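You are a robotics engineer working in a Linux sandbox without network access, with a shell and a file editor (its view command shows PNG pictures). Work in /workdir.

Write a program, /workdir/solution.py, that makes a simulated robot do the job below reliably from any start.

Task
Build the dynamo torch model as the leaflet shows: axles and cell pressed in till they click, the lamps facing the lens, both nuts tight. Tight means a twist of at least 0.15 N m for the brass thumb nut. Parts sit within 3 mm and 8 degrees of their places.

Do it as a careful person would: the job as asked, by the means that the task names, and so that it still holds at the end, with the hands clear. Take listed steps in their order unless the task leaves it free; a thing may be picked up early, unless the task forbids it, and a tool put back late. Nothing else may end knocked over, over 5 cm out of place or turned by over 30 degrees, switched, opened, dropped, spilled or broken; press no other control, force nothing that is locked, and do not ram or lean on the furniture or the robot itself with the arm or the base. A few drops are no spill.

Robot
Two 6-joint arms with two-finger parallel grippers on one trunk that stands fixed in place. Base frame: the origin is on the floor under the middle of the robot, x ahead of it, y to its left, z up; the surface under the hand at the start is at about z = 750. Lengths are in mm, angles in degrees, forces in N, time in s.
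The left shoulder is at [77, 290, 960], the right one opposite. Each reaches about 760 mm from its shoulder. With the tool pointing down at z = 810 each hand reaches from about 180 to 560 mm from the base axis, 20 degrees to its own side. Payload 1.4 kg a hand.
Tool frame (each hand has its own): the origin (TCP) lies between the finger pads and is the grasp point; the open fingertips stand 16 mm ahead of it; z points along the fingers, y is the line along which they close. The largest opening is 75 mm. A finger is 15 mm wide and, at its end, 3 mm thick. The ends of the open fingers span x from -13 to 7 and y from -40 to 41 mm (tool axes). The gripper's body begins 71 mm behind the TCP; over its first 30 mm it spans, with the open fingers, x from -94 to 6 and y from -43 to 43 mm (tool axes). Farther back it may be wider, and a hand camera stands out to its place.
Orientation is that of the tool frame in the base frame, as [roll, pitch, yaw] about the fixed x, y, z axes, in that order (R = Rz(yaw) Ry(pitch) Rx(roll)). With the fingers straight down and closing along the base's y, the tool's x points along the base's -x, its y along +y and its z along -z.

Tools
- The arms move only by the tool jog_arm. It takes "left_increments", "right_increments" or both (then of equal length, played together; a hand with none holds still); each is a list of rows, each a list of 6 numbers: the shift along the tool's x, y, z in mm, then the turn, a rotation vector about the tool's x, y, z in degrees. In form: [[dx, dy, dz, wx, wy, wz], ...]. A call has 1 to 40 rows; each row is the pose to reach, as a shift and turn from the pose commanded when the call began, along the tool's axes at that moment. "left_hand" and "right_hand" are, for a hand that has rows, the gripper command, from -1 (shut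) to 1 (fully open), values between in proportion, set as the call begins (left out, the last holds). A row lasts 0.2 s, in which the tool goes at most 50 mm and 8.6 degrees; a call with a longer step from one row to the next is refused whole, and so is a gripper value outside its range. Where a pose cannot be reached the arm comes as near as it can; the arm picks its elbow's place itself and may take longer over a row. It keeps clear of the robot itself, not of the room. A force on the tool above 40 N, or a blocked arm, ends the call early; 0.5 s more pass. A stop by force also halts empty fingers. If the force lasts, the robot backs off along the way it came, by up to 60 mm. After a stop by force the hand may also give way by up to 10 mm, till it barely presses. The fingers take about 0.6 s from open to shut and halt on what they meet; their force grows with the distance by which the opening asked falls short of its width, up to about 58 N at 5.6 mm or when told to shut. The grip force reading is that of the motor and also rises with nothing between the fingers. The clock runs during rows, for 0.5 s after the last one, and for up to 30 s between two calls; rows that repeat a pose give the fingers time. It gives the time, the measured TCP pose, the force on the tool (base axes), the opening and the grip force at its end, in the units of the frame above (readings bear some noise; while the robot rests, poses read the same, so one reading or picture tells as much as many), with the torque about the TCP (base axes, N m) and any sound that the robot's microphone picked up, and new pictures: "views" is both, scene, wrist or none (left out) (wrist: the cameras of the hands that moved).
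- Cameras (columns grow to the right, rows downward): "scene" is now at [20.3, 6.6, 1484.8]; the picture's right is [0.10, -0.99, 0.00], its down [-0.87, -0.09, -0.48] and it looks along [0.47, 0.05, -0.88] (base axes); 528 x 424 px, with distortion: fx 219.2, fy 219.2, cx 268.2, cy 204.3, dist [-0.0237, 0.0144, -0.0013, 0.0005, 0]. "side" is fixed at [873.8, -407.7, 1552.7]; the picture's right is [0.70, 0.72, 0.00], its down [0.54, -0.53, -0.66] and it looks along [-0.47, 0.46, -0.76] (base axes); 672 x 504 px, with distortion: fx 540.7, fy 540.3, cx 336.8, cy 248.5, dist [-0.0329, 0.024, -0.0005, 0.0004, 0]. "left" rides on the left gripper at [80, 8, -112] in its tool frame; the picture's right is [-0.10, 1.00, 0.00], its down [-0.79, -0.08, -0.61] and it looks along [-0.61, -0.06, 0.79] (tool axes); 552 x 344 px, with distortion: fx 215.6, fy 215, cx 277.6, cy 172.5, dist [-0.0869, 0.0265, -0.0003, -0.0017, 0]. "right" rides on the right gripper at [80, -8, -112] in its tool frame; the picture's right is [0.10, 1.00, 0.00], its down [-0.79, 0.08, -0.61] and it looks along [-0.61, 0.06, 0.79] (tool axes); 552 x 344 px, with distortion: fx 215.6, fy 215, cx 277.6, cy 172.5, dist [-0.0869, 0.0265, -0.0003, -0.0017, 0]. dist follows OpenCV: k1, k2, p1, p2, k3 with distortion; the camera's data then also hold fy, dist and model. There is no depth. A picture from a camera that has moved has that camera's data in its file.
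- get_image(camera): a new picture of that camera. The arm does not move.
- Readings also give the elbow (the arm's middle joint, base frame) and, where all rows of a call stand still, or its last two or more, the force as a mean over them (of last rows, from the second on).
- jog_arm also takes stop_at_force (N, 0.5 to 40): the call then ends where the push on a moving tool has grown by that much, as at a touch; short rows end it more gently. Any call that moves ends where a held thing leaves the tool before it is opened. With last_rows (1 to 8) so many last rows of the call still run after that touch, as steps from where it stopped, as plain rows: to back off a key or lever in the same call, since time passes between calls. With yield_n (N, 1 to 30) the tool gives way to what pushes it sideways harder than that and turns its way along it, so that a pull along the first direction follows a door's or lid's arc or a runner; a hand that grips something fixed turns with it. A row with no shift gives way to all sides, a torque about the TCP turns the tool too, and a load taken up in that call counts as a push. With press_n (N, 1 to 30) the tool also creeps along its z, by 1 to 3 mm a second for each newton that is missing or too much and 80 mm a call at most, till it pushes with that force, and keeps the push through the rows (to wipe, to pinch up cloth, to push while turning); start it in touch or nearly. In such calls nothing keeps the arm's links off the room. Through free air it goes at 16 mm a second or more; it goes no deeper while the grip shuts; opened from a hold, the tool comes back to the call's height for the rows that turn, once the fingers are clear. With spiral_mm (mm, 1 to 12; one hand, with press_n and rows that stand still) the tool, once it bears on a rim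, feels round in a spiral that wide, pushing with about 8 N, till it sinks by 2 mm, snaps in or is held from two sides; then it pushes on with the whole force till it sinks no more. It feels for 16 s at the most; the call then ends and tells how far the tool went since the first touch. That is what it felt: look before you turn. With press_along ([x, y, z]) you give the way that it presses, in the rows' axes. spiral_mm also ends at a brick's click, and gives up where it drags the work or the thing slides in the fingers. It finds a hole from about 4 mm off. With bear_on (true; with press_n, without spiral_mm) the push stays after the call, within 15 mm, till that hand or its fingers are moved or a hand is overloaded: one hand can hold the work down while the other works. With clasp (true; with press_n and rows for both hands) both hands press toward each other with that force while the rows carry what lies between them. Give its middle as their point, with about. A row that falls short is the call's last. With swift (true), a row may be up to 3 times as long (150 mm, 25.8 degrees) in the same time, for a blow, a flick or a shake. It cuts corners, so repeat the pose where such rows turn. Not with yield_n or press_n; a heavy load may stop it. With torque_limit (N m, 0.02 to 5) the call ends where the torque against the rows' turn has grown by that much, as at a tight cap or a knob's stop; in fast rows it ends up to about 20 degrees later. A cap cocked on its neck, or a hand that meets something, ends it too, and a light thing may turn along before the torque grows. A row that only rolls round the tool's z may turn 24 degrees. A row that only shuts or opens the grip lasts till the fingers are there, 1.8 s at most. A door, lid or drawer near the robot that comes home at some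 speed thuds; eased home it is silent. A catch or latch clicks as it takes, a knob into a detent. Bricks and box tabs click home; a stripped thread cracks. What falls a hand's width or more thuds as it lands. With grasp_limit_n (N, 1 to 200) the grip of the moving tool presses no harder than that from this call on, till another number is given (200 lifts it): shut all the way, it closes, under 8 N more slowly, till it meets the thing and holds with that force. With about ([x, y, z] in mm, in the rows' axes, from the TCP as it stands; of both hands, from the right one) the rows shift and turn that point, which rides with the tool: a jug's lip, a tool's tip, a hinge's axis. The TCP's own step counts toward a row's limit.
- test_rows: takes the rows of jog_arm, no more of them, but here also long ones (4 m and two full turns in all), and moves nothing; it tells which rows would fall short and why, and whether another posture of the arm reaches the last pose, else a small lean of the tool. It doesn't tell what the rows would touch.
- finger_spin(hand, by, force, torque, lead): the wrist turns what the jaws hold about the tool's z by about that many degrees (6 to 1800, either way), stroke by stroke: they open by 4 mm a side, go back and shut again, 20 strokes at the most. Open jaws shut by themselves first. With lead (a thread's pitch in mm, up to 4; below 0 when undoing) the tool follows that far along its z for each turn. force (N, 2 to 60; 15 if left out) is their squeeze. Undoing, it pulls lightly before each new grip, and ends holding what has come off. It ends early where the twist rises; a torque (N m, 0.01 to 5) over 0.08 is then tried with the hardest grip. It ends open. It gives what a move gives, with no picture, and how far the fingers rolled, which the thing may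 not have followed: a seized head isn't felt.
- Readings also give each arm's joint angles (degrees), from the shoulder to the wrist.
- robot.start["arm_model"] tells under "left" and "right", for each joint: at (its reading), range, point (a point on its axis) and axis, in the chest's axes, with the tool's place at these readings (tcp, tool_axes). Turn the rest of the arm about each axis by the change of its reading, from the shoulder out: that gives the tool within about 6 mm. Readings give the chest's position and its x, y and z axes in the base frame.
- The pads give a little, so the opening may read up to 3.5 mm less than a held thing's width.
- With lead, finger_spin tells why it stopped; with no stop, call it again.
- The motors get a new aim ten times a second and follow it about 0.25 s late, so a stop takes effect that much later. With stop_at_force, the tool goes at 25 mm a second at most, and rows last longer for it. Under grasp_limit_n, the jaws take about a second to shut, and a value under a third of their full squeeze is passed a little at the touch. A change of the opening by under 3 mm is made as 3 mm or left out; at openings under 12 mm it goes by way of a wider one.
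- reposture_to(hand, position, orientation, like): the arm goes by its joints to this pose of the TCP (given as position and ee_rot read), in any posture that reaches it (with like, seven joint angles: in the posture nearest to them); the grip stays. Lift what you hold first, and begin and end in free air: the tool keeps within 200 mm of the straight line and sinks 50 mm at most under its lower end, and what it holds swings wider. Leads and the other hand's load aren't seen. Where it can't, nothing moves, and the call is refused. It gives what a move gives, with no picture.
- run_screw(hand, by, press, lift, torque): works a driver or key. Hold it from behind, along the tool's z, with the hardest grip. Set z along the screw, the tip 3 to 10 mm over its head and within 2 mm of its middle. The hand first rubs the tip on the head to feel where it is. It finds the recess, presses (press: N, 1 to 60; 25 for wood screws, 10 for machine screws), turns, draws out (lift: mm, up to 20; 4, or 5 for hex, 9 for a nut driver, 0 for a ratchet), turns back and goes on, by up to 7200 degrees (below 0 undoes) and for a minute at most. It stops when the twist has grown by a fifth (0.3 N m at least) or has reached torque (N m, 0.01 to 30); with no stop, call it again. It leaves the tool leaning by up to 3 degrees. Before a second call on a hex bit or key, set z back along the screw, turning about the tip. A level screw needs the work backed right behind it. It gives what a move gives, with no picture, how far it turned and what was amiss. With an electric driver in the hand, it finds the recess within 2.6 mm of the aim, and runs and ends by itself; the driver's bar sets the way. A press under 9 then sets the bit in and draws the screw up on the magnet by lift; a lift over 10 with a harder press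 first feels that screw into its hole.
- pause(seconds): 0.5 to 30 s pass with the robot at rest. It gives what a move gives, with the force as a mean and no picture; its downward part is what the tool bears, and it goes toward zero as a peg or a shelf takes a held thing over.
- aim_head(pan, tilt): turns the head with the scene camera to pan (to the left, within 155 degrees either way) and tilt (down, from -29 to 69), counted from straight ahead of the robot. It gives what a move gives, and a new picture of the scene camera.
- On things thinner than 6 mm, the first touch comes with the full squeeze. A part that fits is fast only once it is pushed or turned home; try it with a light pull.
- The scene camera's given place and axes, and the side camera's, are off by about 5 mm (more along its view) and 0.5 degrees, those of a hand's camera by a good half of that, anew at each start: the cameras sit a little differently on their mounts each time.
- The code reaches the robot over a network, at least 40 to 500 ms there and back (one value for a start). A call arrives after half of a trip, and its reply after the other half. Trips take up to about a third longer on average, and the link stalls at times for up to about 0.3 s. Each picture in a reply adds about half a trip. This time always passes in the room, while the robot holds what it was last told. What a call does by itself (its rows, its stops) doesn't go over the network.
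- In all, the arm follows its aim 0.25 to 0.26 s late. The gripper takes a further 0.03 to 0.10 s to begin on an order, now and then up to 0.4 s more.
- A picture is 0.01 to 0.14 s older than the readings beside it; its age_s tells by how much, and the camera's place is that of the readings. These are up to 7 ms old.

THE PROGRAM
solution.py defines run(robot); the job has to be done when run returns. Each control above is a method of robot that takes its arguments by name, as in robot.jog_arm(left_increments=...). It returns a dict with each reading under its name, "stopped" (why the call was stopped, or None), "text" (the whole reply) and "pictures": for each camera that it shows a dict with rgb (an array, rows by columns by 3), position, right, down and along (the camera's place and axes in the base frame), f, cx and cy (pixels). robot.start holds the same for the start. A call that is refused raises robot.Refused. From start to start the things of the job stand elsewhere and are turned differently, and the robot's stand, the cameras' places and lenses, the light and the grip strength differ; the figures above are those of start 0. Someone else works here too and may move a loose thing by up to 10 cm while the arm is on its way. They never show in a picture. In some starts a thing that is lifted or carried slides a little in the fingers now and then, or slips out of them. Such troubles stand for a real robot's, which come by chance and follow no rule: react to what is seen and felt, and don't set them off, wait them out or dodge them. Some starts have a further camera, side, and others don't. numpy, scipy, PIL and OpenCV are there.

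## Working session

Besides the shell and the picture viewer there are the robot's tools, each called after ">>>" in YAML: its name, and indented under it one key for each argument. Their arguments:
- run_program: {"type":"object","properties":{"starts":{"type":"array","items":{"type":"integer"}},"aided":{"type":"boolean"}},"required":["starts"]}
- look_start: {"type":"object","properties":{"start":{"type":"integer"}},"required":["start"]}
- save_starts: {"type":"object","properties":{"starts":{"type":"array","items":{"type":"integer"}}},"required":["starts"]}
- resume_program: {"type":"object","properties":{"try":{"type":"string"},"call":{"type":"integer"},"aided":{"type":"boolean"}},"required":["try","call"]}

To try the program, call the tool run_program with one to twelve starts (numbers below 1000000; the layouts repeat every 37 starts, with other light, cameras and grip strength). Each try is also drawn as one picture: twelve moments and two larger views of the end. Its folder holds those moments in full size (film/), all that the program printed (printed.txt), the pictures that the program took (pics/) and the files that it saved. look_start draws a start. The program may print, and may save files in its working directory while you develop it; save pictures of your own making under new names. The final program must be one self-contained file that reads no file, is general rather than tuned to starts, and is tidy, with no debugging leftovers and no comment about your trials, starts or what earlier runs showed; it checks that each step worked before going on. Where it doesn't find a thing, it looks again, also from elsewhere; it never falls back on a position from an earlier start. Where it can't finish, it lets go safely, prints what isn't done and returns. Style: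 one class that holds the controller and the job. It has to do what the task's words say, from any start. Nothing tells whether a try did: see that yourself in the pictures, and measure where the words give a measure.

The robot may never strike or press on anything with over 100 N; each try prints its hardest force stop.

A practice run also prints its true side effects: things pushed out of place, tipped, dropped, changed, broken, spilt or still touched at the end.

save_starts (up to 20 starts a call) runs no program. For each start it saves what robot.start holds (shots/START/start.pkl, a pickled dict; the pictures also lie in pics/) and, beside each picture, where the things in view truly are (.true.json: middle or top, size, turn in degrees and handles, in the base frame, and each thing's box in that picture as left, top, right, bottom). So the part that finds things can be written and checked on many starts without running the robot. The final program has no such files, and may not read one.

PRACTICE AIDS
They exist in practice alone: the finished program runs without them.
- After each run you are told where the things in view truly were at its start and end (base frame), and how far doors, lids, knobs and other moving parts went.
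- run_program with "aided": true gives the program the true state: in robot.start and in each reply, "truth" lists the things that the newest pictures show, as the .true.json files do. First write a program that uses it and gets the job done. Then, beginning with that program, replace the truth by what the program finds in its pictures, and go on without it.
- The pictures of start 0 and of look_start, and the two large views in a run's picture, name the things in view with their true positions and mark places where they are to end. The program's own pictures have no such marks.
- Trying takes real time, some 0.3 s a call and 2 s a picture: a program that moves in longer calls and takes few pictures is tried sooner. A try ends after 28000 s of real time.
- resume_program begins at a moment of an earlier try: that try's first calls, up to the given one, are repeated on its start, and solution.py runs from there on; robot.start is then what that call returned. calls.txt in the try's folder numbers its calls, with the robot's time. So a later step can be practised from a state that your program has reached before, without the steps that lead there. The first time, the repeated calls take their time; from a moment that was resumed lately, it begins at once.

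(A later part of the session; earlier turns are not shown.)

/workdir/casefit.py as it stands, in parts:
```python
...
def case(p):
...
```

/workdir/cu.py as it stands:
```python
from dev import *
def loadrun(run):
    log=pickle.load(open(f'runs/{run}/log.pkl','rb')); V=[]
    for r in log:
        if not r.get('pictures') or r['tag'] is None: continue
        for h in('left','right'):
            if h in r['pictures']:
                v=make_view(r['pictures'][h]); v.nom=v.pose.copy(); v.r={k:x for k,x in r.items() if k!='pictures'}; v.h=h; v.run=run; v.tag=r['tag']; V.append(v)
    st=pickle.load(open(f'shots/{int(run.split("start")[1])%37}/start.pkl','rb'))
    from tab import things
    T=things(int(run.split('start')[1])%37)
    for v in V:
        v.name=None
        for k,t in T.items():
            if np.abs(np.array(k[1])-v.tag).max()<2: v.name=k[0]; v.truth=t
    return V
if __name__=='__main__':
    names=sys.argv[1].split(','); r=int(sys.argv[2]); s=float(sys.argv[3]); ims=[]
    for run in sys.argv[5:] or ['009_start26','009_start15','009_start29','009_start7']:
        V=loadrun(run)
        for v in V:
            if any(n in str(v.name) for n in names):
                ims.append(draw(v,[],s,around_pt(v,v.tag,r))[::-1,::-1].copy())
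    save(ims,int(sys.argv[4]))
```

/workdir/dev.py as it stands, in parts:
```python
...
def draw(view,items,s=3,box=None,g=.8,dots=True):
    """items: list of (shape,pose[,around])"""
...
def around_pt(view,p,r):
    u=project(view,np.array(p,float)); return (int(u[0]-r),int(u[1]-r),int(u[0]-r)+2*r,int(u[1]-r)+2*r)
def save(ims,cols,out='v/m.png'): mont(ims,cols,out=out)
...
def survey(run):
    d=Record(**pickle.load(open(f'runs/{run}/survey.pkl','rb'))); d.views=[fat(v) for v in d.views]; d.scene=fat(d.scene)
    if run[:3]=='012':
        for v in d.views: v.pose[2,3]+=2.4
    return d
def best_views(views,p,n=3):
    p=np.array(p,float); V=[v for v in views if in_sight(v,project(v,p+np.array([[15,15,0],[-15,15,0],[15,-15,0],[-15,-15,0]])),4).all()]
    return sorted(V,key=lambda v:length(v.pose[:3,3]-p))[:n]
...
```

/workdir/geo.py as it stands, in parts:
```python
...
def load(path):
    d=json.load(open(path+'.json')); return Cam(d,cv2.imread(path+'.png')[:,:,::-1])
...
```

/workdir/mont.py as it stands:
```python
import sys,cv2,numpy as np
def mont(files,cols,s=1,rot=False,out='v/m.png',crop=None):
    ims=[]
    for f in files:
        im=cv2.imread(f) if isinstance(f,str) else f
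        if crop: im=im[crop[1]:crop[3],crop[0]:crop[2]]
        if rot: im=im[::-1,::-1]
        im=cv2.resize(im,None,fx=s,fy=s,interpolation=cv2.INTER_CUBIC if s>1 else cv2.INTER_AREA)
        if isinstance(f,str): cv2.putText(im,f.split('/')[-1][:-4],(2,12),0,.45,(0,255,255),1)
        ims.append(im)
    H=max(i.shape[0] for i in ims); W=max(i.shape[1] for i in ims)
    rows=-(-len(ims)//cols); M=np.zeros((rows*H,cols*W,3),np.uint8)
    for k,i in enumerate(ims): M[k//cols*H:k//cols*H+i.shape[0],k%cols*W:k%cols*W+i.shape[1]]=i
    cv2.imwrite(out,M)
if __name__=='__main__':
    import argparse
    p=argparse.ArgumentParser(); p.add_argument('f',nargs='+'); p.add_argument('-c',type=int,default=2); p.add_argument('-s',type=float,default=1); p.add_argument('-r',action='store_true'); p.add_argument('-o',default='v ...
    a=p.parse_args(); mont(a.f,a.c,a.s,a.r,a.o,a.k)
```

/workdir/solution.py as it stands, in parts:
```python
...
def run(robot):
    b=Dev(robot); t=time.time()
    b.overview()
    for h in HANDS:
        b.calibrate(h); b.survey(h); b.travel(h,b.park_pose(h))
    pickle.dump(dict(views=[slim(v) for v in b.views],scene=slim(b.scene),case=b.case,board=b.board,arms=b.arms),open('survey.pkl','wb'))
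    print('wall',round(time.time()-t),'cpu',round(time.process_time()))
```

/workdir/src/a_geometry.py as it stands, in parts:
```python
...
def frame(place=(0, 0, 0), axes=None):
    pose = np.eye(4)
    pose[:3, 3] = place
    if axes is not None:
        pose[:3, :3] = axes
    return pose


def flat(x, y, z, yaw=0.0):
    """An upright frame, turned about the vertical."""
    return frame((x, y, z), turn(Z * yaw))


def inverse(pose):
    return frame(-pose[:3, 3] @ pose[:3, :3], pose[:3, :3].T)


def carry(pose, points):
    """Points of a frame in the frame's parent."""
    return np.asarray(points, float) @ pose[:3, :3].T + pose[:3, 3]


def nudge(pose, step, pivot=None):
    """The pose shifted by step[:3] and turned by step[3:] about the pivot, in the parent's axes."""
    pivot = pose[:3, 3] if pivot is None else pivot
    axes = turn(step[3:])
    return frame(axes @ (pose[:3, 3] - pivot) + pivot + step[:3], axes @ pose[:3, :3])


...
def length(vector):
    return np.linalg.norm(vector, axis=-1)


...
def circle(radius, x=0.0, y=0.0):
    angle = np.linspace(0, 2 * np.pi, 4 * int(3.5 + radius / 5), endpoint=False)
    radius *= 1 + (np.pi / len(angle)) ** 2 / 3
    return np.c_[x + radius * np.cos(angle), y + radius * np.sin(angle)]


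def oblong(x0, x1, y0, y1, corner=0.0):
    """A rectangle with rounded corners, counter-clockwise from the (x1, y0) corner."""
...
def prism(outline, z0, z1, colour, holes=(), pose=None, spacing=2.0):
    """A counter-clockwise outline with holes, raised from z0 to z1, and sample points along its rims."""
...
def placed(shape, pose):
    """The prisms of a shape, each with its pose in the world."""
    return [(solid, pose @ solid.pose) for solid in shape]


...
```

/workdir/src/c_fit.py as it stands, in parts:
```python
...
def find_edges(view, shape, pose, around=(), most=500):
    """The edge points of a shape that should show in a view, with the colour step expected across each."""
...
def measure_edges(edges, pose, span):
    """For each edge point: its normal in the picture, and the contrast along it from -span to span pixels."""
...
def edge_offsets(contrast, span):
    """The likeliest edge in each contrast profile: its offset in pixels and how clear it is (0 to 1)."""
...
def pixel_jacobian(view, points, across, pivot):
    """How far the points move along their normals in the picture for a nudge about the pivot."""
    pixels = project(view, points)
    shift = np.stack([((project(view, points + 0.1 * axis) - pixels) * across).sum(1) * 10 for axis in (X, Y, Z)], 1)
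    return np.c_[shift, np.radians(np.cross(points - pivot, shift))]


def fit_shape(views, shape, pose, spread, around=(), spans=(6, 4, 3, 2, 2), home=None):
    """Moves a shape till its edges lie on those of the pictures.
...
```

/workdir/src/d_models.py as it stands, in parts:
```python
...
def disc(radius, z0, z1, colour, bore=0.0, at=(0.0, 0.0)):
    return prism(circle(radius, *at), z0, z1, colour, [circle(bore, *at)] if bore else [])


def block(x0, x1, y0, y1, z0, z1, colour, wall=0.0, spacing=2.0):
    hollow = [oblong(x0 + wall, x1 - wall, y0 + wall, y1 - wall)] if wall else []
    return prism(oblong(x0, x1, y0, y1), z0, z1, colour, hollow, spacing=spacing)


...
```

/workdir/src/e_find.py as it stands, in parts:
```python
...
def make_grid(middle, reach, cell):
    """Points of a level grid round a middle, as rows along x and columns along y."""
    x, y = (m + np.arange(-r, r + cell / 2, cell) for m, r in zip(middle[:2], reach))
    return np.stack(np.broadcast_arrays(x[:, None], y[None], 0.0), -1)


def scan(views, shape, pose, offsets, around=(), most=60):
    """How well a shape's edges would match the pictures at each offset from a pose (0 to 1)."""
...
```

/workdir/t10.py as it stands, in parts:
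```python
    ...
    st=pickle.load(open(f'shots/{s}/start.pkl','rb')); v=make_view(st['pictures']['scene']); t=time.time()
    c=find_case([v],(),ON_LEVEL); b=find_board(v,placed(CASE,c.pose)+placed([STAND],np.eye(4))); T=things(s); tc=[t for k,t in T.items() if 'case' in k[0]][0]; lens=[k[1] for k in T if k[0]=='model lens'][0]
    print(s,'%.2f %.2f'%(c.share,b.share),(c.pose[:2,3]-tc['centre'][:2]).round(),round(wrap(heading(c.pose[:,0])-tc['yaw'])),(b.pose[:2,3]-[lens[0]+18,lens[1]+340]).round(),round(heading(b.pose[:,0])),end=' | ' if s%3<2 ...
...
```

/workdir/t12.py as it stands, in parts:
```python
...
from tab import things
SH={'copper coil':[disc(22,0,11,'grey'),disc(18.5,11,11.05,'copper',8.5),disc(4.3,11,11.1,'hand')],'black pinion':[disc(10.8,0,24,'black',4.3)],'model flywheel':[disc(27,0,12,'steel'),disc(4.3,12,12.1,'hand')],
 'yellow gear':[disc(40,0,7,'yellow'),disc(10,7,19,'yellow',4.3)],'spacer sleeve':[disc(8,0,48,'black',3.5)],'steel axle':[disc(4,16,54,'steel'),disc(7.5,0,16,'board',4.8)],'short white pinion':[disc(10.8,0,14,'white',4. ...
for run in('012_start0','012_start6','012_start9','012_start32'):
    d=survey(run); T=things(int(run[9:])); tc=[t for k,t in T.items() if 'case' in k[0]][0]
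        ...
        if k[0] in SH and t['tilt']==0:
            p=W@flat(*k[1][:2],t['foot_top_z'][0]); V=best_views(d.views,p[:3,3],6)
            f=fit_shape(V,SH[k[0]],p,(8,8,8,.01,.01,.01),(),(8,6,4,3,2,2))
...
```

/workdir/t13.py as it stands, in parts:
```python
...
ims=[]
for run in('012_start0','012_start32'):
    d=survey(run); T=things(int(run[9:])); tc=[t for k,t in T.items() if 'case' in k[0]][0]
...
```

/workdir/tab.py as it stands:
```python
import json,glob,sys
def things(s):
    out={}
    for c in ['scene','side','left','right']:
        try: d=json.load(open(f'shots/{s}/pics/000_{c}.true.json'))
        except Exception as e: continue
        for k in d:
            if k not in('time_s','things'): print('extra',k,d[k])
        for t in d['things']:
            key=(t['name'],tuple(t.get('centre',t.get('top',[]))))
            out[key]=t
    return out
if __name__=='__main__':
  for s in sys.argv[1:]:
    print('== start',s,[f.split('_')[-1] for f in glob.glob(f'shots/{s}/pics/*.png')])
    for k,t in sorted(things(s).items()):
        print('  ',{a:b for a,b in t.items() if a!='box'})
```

View /workdir/v/m.png

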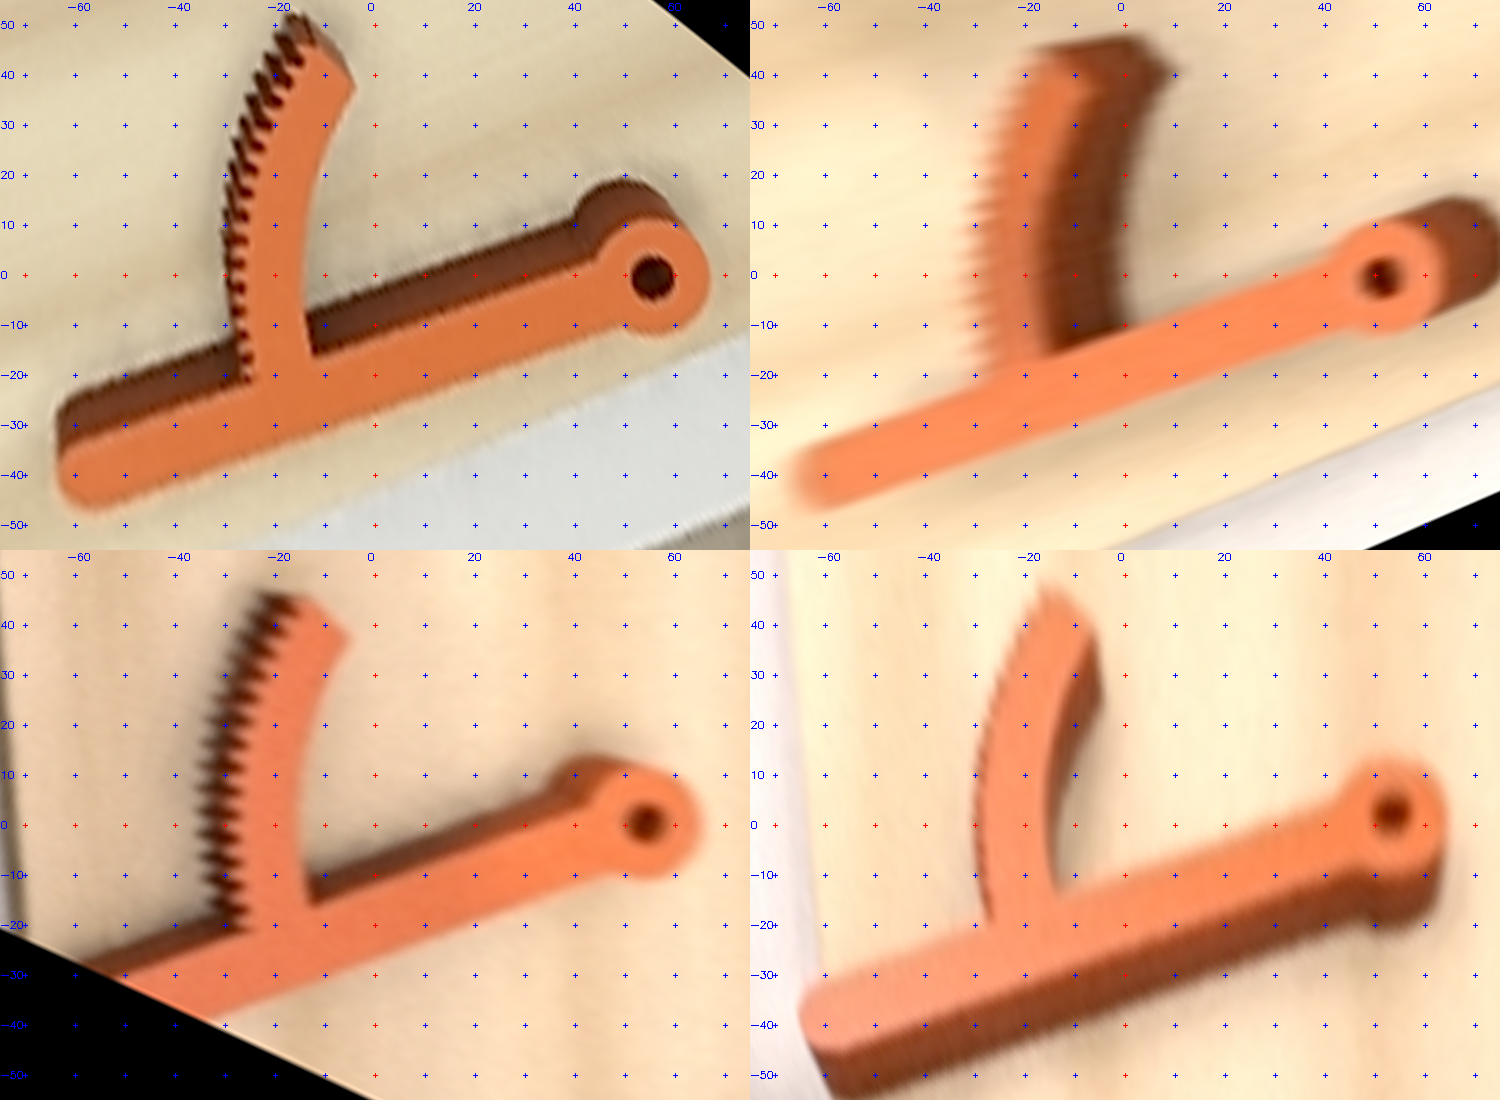

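```bash
cd /workdir && cat > pm.py <<'EOF'
from dev import *
from tab import things
SIDEWAYS=frame(axes=np.array([Y,Z,X]).T)  # prism z along part x, prism x along part y
def stub(r,x0,x1,c,y,z): return prism(circle(r,y,z),x0,x1,c,pose=SIDEWAYS)
def arc(r,a0,a1,n): a=np.radians(np.linspace(a0,a1,n)); return r*np.c_[np.cos(a),np.sin(a)]
def lever(g):
    o=np.vstack([arc(g.rb,np.degrees(np.arcsin(g.w/g.rb)),360-np.degrees(np.arcsin(g.w/g.rb)),16),arc(g.ri,-np.degrees(np.arcsin(g.w/g.ri)),-g.a,9),arc(g.ro,-g.a,-np.degrees(np.arcsin(g.w/g.ro)),9),arc(g.w,-90,90,7)+(g.l,0)])
    return [prism(o,0,10,'orange',[circle(g.rh)],pose=flat(0,0,0,200))]
M={
'toothed lever':(lever,dict(rb=11.5,w=7,ri=69.5,ro=82.5,a=53.5,l=118,rh=4.4),(53,0)),
'copper coil':(lambda g:[disc(g.r,0,g.f,'grey'),disc(g.rc,g.f,11-g.f,'copper'),disc(g.r,11-g.f,11,'grey'),disc(g.r1,11,11.05,'copper',g.r2),disc(g.rh,11,11.1,'hole')],dict(r=22,f=1.6,rc=20,r1=18.5,r2=8.5,rh=4.3),(0,0)),
'black pinion':(lambda g:[disc(g.r,0,24,'black'),disc(g.rh,24,24.1,'hole')],dict(r=10.8,rh=4.3),(0,0)),
'short white pinion':(lambda g:[disc(g.r,0,14,'white',g.rh)],dict(r=10.8,rh=4.3),(0,0)),
'model flywheel':(lambda g:[disc(g.r,0,12,'steel'),disc(g.rh,12,12.1,'steel')],dict(r=27,rh=4.3),(0,0)),
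'yellow gear':(lambda g:[disc(g.r,0,g.h,'yellow'),disc(g.hub,g.h,19,'yellow',g.rh)],dict(r=39.5,h=8,hub=10,rh=4.3),(0,0)),
'spacer sleeve':(lambda g:[disc(g.r,0,48,'black'),disc(g.rh,48,48.1,'hole')],dict(r=8,rh=3.4),(0,0)),
'red switch block':(lambda g:[block(-g.a,g.a,-g.b,g.b,0,g.h,'red')],dict(a=12,b=7,h=20),(0,0)),
'lamp board':(lambda g:[block(-g.f,g.f,-25,25,0,g.fh,'black'),block(g.p0,g.p1,-g.pw,g.pw,g.fh,40,'green')]+[stub(g.lr,g.p1,g.lx,'white',y,g.lz) for y in(-g.ly,0,g.ly)],dict(f=5,fh=11,p0=-1.5,p1=1.5,pw=25,lr=4,lx=11.5,lz=25,ly=15),(-3.5,0)),
'model reflector':(lambda g:[block(-10,10,-25,25,0,36,'steel')]+[s for y in(-g.ly,0,g.ly) for s in(stub(g.R,10,10.1,'steel',y,g.lz),stub(g.r,-10.1,-10,'steel',y,g.lz))],dict(ly=15,lz=25,R=7,r=3),(0,0)),
'model lens':(lambda g:[block(-g.t,g.t,-g.w,g.w,0,g.h,'amber')],dict(t=2.5,w=25,h=40),(0,0)),
'clear cover':(lambda g:[prism(oblong(-g.l,g.l,-g.w,g.w,g.c),0,5,'glass',[circle(g.rh,x,0) for x in(-g.hx,g.hx)])],dict(l=110,w=27,c=12,rh=3.6,hx=95.5),(0,0)),
'steel axle':(lambda g:[disc(g.r,0,g.h,'steel'),disc(g.ro,0,g.ch,'board',g.ri)],dict(r=4,h=54,ro=7.5,ri=4.8,ch=16),(0,0)),
}
COLOURS['hole']=(15,15,15)
def anchor(shape,pts):
    out=np.zeros((len(pts),4)); best=np.full(len(pts),1e9)
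    for k,s in enumerate(shape):
        q=carry(inverse(s.pose),pts); d=q[:,None,:2]-s.start; sh=np.clip((d*s.side).sum(2)/(s.side**2).sum(1),0,1); e=length(d-sh[...,None]*s.side); j=e.argmin(1); n=np.arange(len(pts))
        zf=(q[:,2]-s.low[2])/(s.high[2]-s.low[2]); e=e[n,j]+np.abs(zf-np.clip(zf,0,1))*(s.high[2]-s.low[2])
        m=e<best; best[m]=e[m]; out[m]=np.c_[np.full(len(pts),k),j,sh[n,j],zf][m]
    return out
def points(shape,A):
    out=np.zeros((len(A),3))
    for k,s in enumerate(shape):
        m=A[:,0]==k; j=np.minimum(A[m,1].astype(int),len(s.start)-1); out[m]=carry(s.pose,np.c_[s.start[j]+s.side[j]*A[m,2:3],s.low[2]+A[m,3]*(s.high[2]-s.low[2])])
    return out
def ba(fn,P,O,spread=(3,3,1,.5,.5,1)):
    """O: list of Record(view,pose,around)"""
    K=list(P); mk=lambda P:fn(Record(**P))
    for o in O: o.home=o.pose
    pr=np.diag(np.array(spread,float)**-2)
    for span in (4,3,3,2,2,2):
        sh=mk(P); pert=[mk({**P,k:P[k]+.01}) for k in K]; H=np.eye(len(K))*3; b=np.zeros(len(K)); keep=[]
        for o in O:
            v=o.view; e=find_edges(v,sh,o.pose,o.around,most=3000); pts,ac,con=measure_edges(e,o.pose,span); miss,cl=edge_offsets(con,span)
            A=anchor(sh,e.points); Jp=pixel_jacobian(v,pts,ac,o.pose[:3,3]); p0=points(sh,A)
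            Jk=np.stack([np.clip((((points(s,A)-p0)/.01)@o.pose[:3,:3].T*Jp[:,:3]).sum(1),-3,3) for s in pert],1)
            w=e.weight*cl/(1+(miss/(span/2.5))**2)**2; o.share=(e.weight*cl*np.exp(-(miss/1.2)**2)).sum()/e.weight.sum()
            Hpp=(Jp.T*w)@Jp+pr; Hpk=(Jp.T*w)@Jk; bp=Jp.T@(w*miss)+pr@gap(o.home,o.pose); Hi=np.linalg.inv(Hpp)
            H+=(Jk.T*w)@Jk-Hpk.T@Hi@Hpk; b+=Jk.T@(w*miss)-Hpk.T@Hi@bp; keep.append((Hi,bp,Hpk))
        d=np.linalg.solve(H,b)
        for o,(Hi,bp,Hpk) in zip(O,keep): o.pose=nudge(o.pose,Hi@(bp-Hpk@d))
        for k,x in zip(K,d): P[k]+=x
    return P
if __name__=='__main__':
    D=[]
    for run in('012_start0','012_start6','012_start9','012_start32'):
        d=survey(run); T=things(int(run[9:])); tc=[t for k,t in T.items() if 'case' in k[0]][0]; D.append((d,T,d.case@inverse(flat(*tc['centre'][:2],760,tc['yaw']))))
    ims=[]
    for name,(fn,P,off) in M.items():
        O=[]
        for d,T,W in D:
            for k,t in T.items():
                if k[0]==name and t['tilt']==0:
                    p=W@flat(*k[1][:2],t['foot_top_z'][0],t['yaw'])@frame((*off,0)); ar=placed(BOARD[:1]+(BOARD[6:] if 'lens' in name or 'cover' in name else []),d.board)+placed(CASE,d.case)
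                    for v in best_views(d.views,W[:3]@[*k[1],1],5):
                        sh=fn(Record(**P)); G=make_grid((0,0),(6,6),1.5).reshape(-1,3); q=frame(G[scan([v],sh,p,G,ar).argmax()])@p
                        f=fit_shape([v],sh,q,(3,3,.5,.3,.3,1),ar,(3,2,2))
                        if f.share>.35 and f.count>15: O.append(Record(view=v,pose=f.pose,around=ar))
        if not O: print(name,'none'); continue
        ba(fn,P,O); print(name,len(O),'%.2f'%np.mean([o.share for o in O]),{k:round(float(x),1) for k,x in P.items()})
        O.sort(key=lambda o:length(o.view.pose[:3,3]-o.pose[:3,3]))
        r={'toothed lever':80,'clear cover':100,'yellow gear':48}.get(name,32)
        for o in O[:2]: ims.append(draw(o.view,[(fn(Record(**P)),o.pose,o.around)],112/r,around_pt(o.view,carry(o.pose,(-off[0],0,12)),r))[::-1,::-1].copy())
    save(ims,7)
EOF
python3 pm.py
```

```text
toothed lever 20 0.82 {'rb': 11.6, 'w': 7.0, 'ri': 69.5, 'ro': 83.2, 'a': 53.2, 'l': 118.4, 'rh': 4.1}
copper coil 20 0.84 {'r': 21.9, 'f': 0.3, 'rc': 22.0, 'r1': 18.2, 'r2': 8.8, 'rh': 4.1}
black pinion 10 0.58 {'r': 11.3, 'rh': 4.3}
short white pinion 5 0.63 {'r': 10.0, 'rh': 4.3}
model flywheel 15 0.83 {'r': 26.6, 'rh': 4.1}
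yellow gear 11 0.65 {'r': 42.3, 'h': 8.1, 'hub': 11.2, 'rh': 3.7}
spacer sleeve 30 0.87 {'r': 7.7, 'rh': 3.3}
red switch block 20 0.80 {'a': 11.6, 'b': 6.6, 'h': 20.1}
lamp board 18 0.57 {'f': 4.9, 'fh': 9.0, 'p0': -1.4, 'p1': 1.6, 'pw': 25.0, 'lr': 3.9, 'lx': 11.7, 'lz': 24.9, 'ly': 15.0}
model reflector 10 0.78 {'ly': 15.1, 'lz': 24.2, 'R': 6.3, 'r': 2.9}
model lens 20 0.80 {'t': 2.4, 'w': 24.9, 'h': 38.8}
clear cover 19 0.68 {'l': 110.4, 'w': 27.2, 'c': 12.2, 'rh': 3.5, 'hx': 95.5}
steel axle 40 0.85 {'r': 3.8, 'h': 52.9, 'ro': 8.6, 'ri': 5.6, 'ch': 16.0}
```

View /workdir/v/m.png

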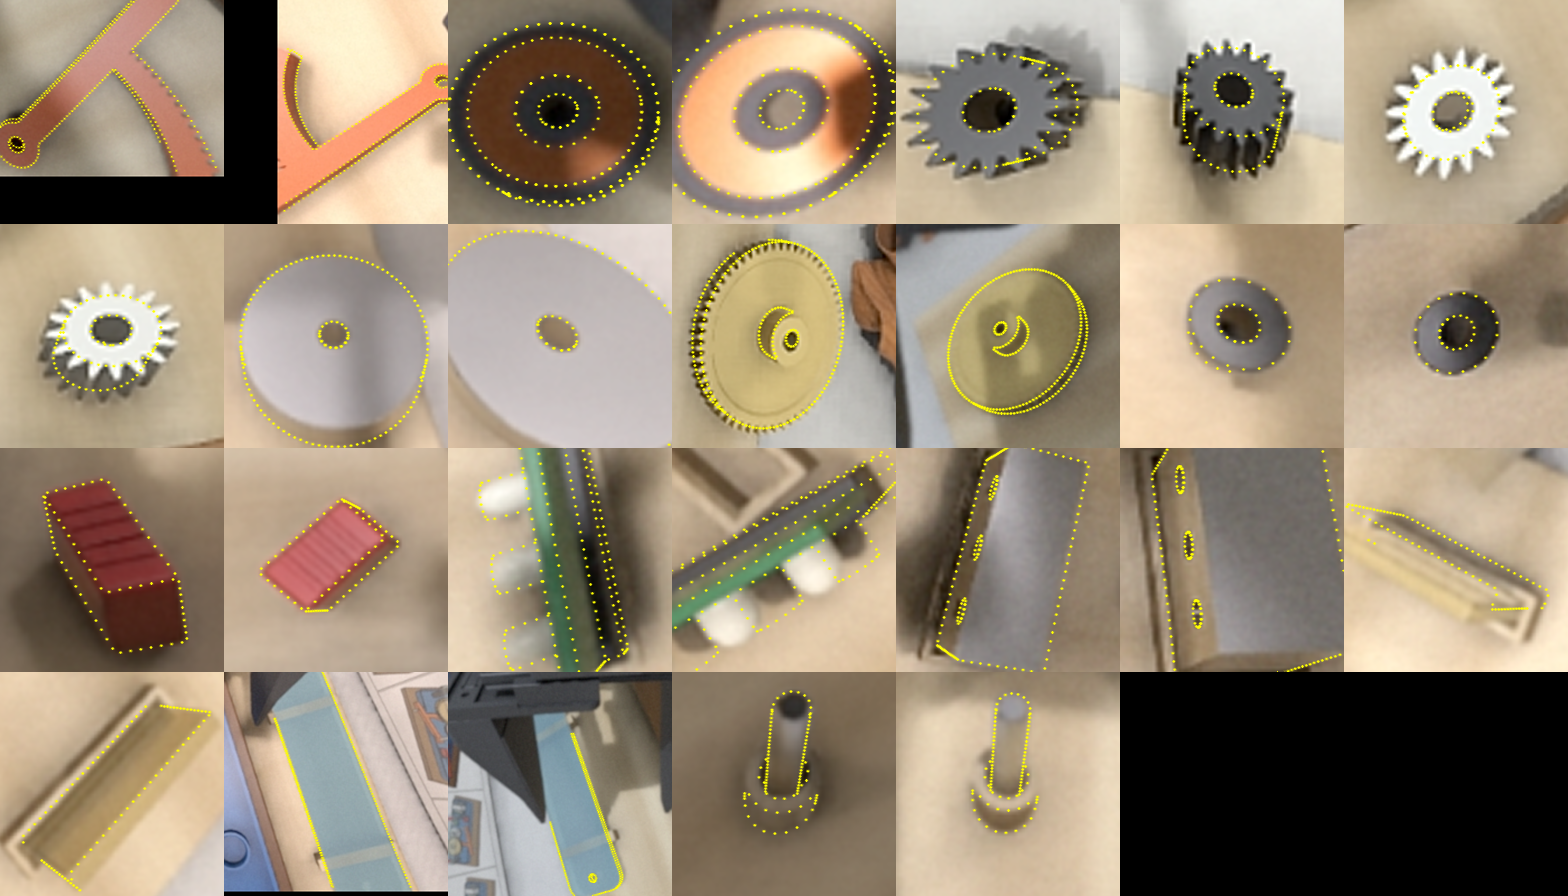

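```bash
cd /workdir && cat > t14.py <<'EOF'
from cu import *
out={'nut':[],'cell':[]}
for run in ['007_start1','009_start26','009_start15','009_start29','009_start7']:
    log=pickle.load(open(f'runs/{run}/log.pkl','rb'))
    for r in log:
        if not r.get('pictures') or 'right' not in r['pictures']: continue
        im=r['pictures']['right']['rgb']; hsv=cv2.cvtColor(im,cv2.COLOR_RGB2HSV)
        for n,m in(('nut',(hsv[...,0]>15)&(hsv[...,0]<28)&(hsv[...,1]>160)&(hsv[...,2]>60)),('cell',(hsv[...,0]>50)&(hsv[...,0]<85)&(hsv[...,1]>90)&(hsv[...,2]>35))):
            k,_,st,c=cv2.connectedComponentsWithStats(m.astype(np.uint8))
            for s,(x,y) in zip(st[1:],c[1:]):
                if s[4]>350 and max(s[2:4])<62 and max(s[2:4])<1.6*min(s[2:4]) and 34<x<518 and 34<y<310: out[n].append((s[4],run,im[int(y)-34:int(y)+34,int(x)-34:int(x)+34,::-1][::-1,::-1]))
ims=[]
for n in out:
    L=sorted(out[n],key=lambda t:-t[0]); print(n,len(L)); ims+=[cv2.resize(t[2],None,fx=3,fy=3,interpolation=cv2.INTER_CUBIC) for t in L[:28:2]]
save(ims,7)
EOF
python3 t14.py
```

```text
nut 23
cell 24
```

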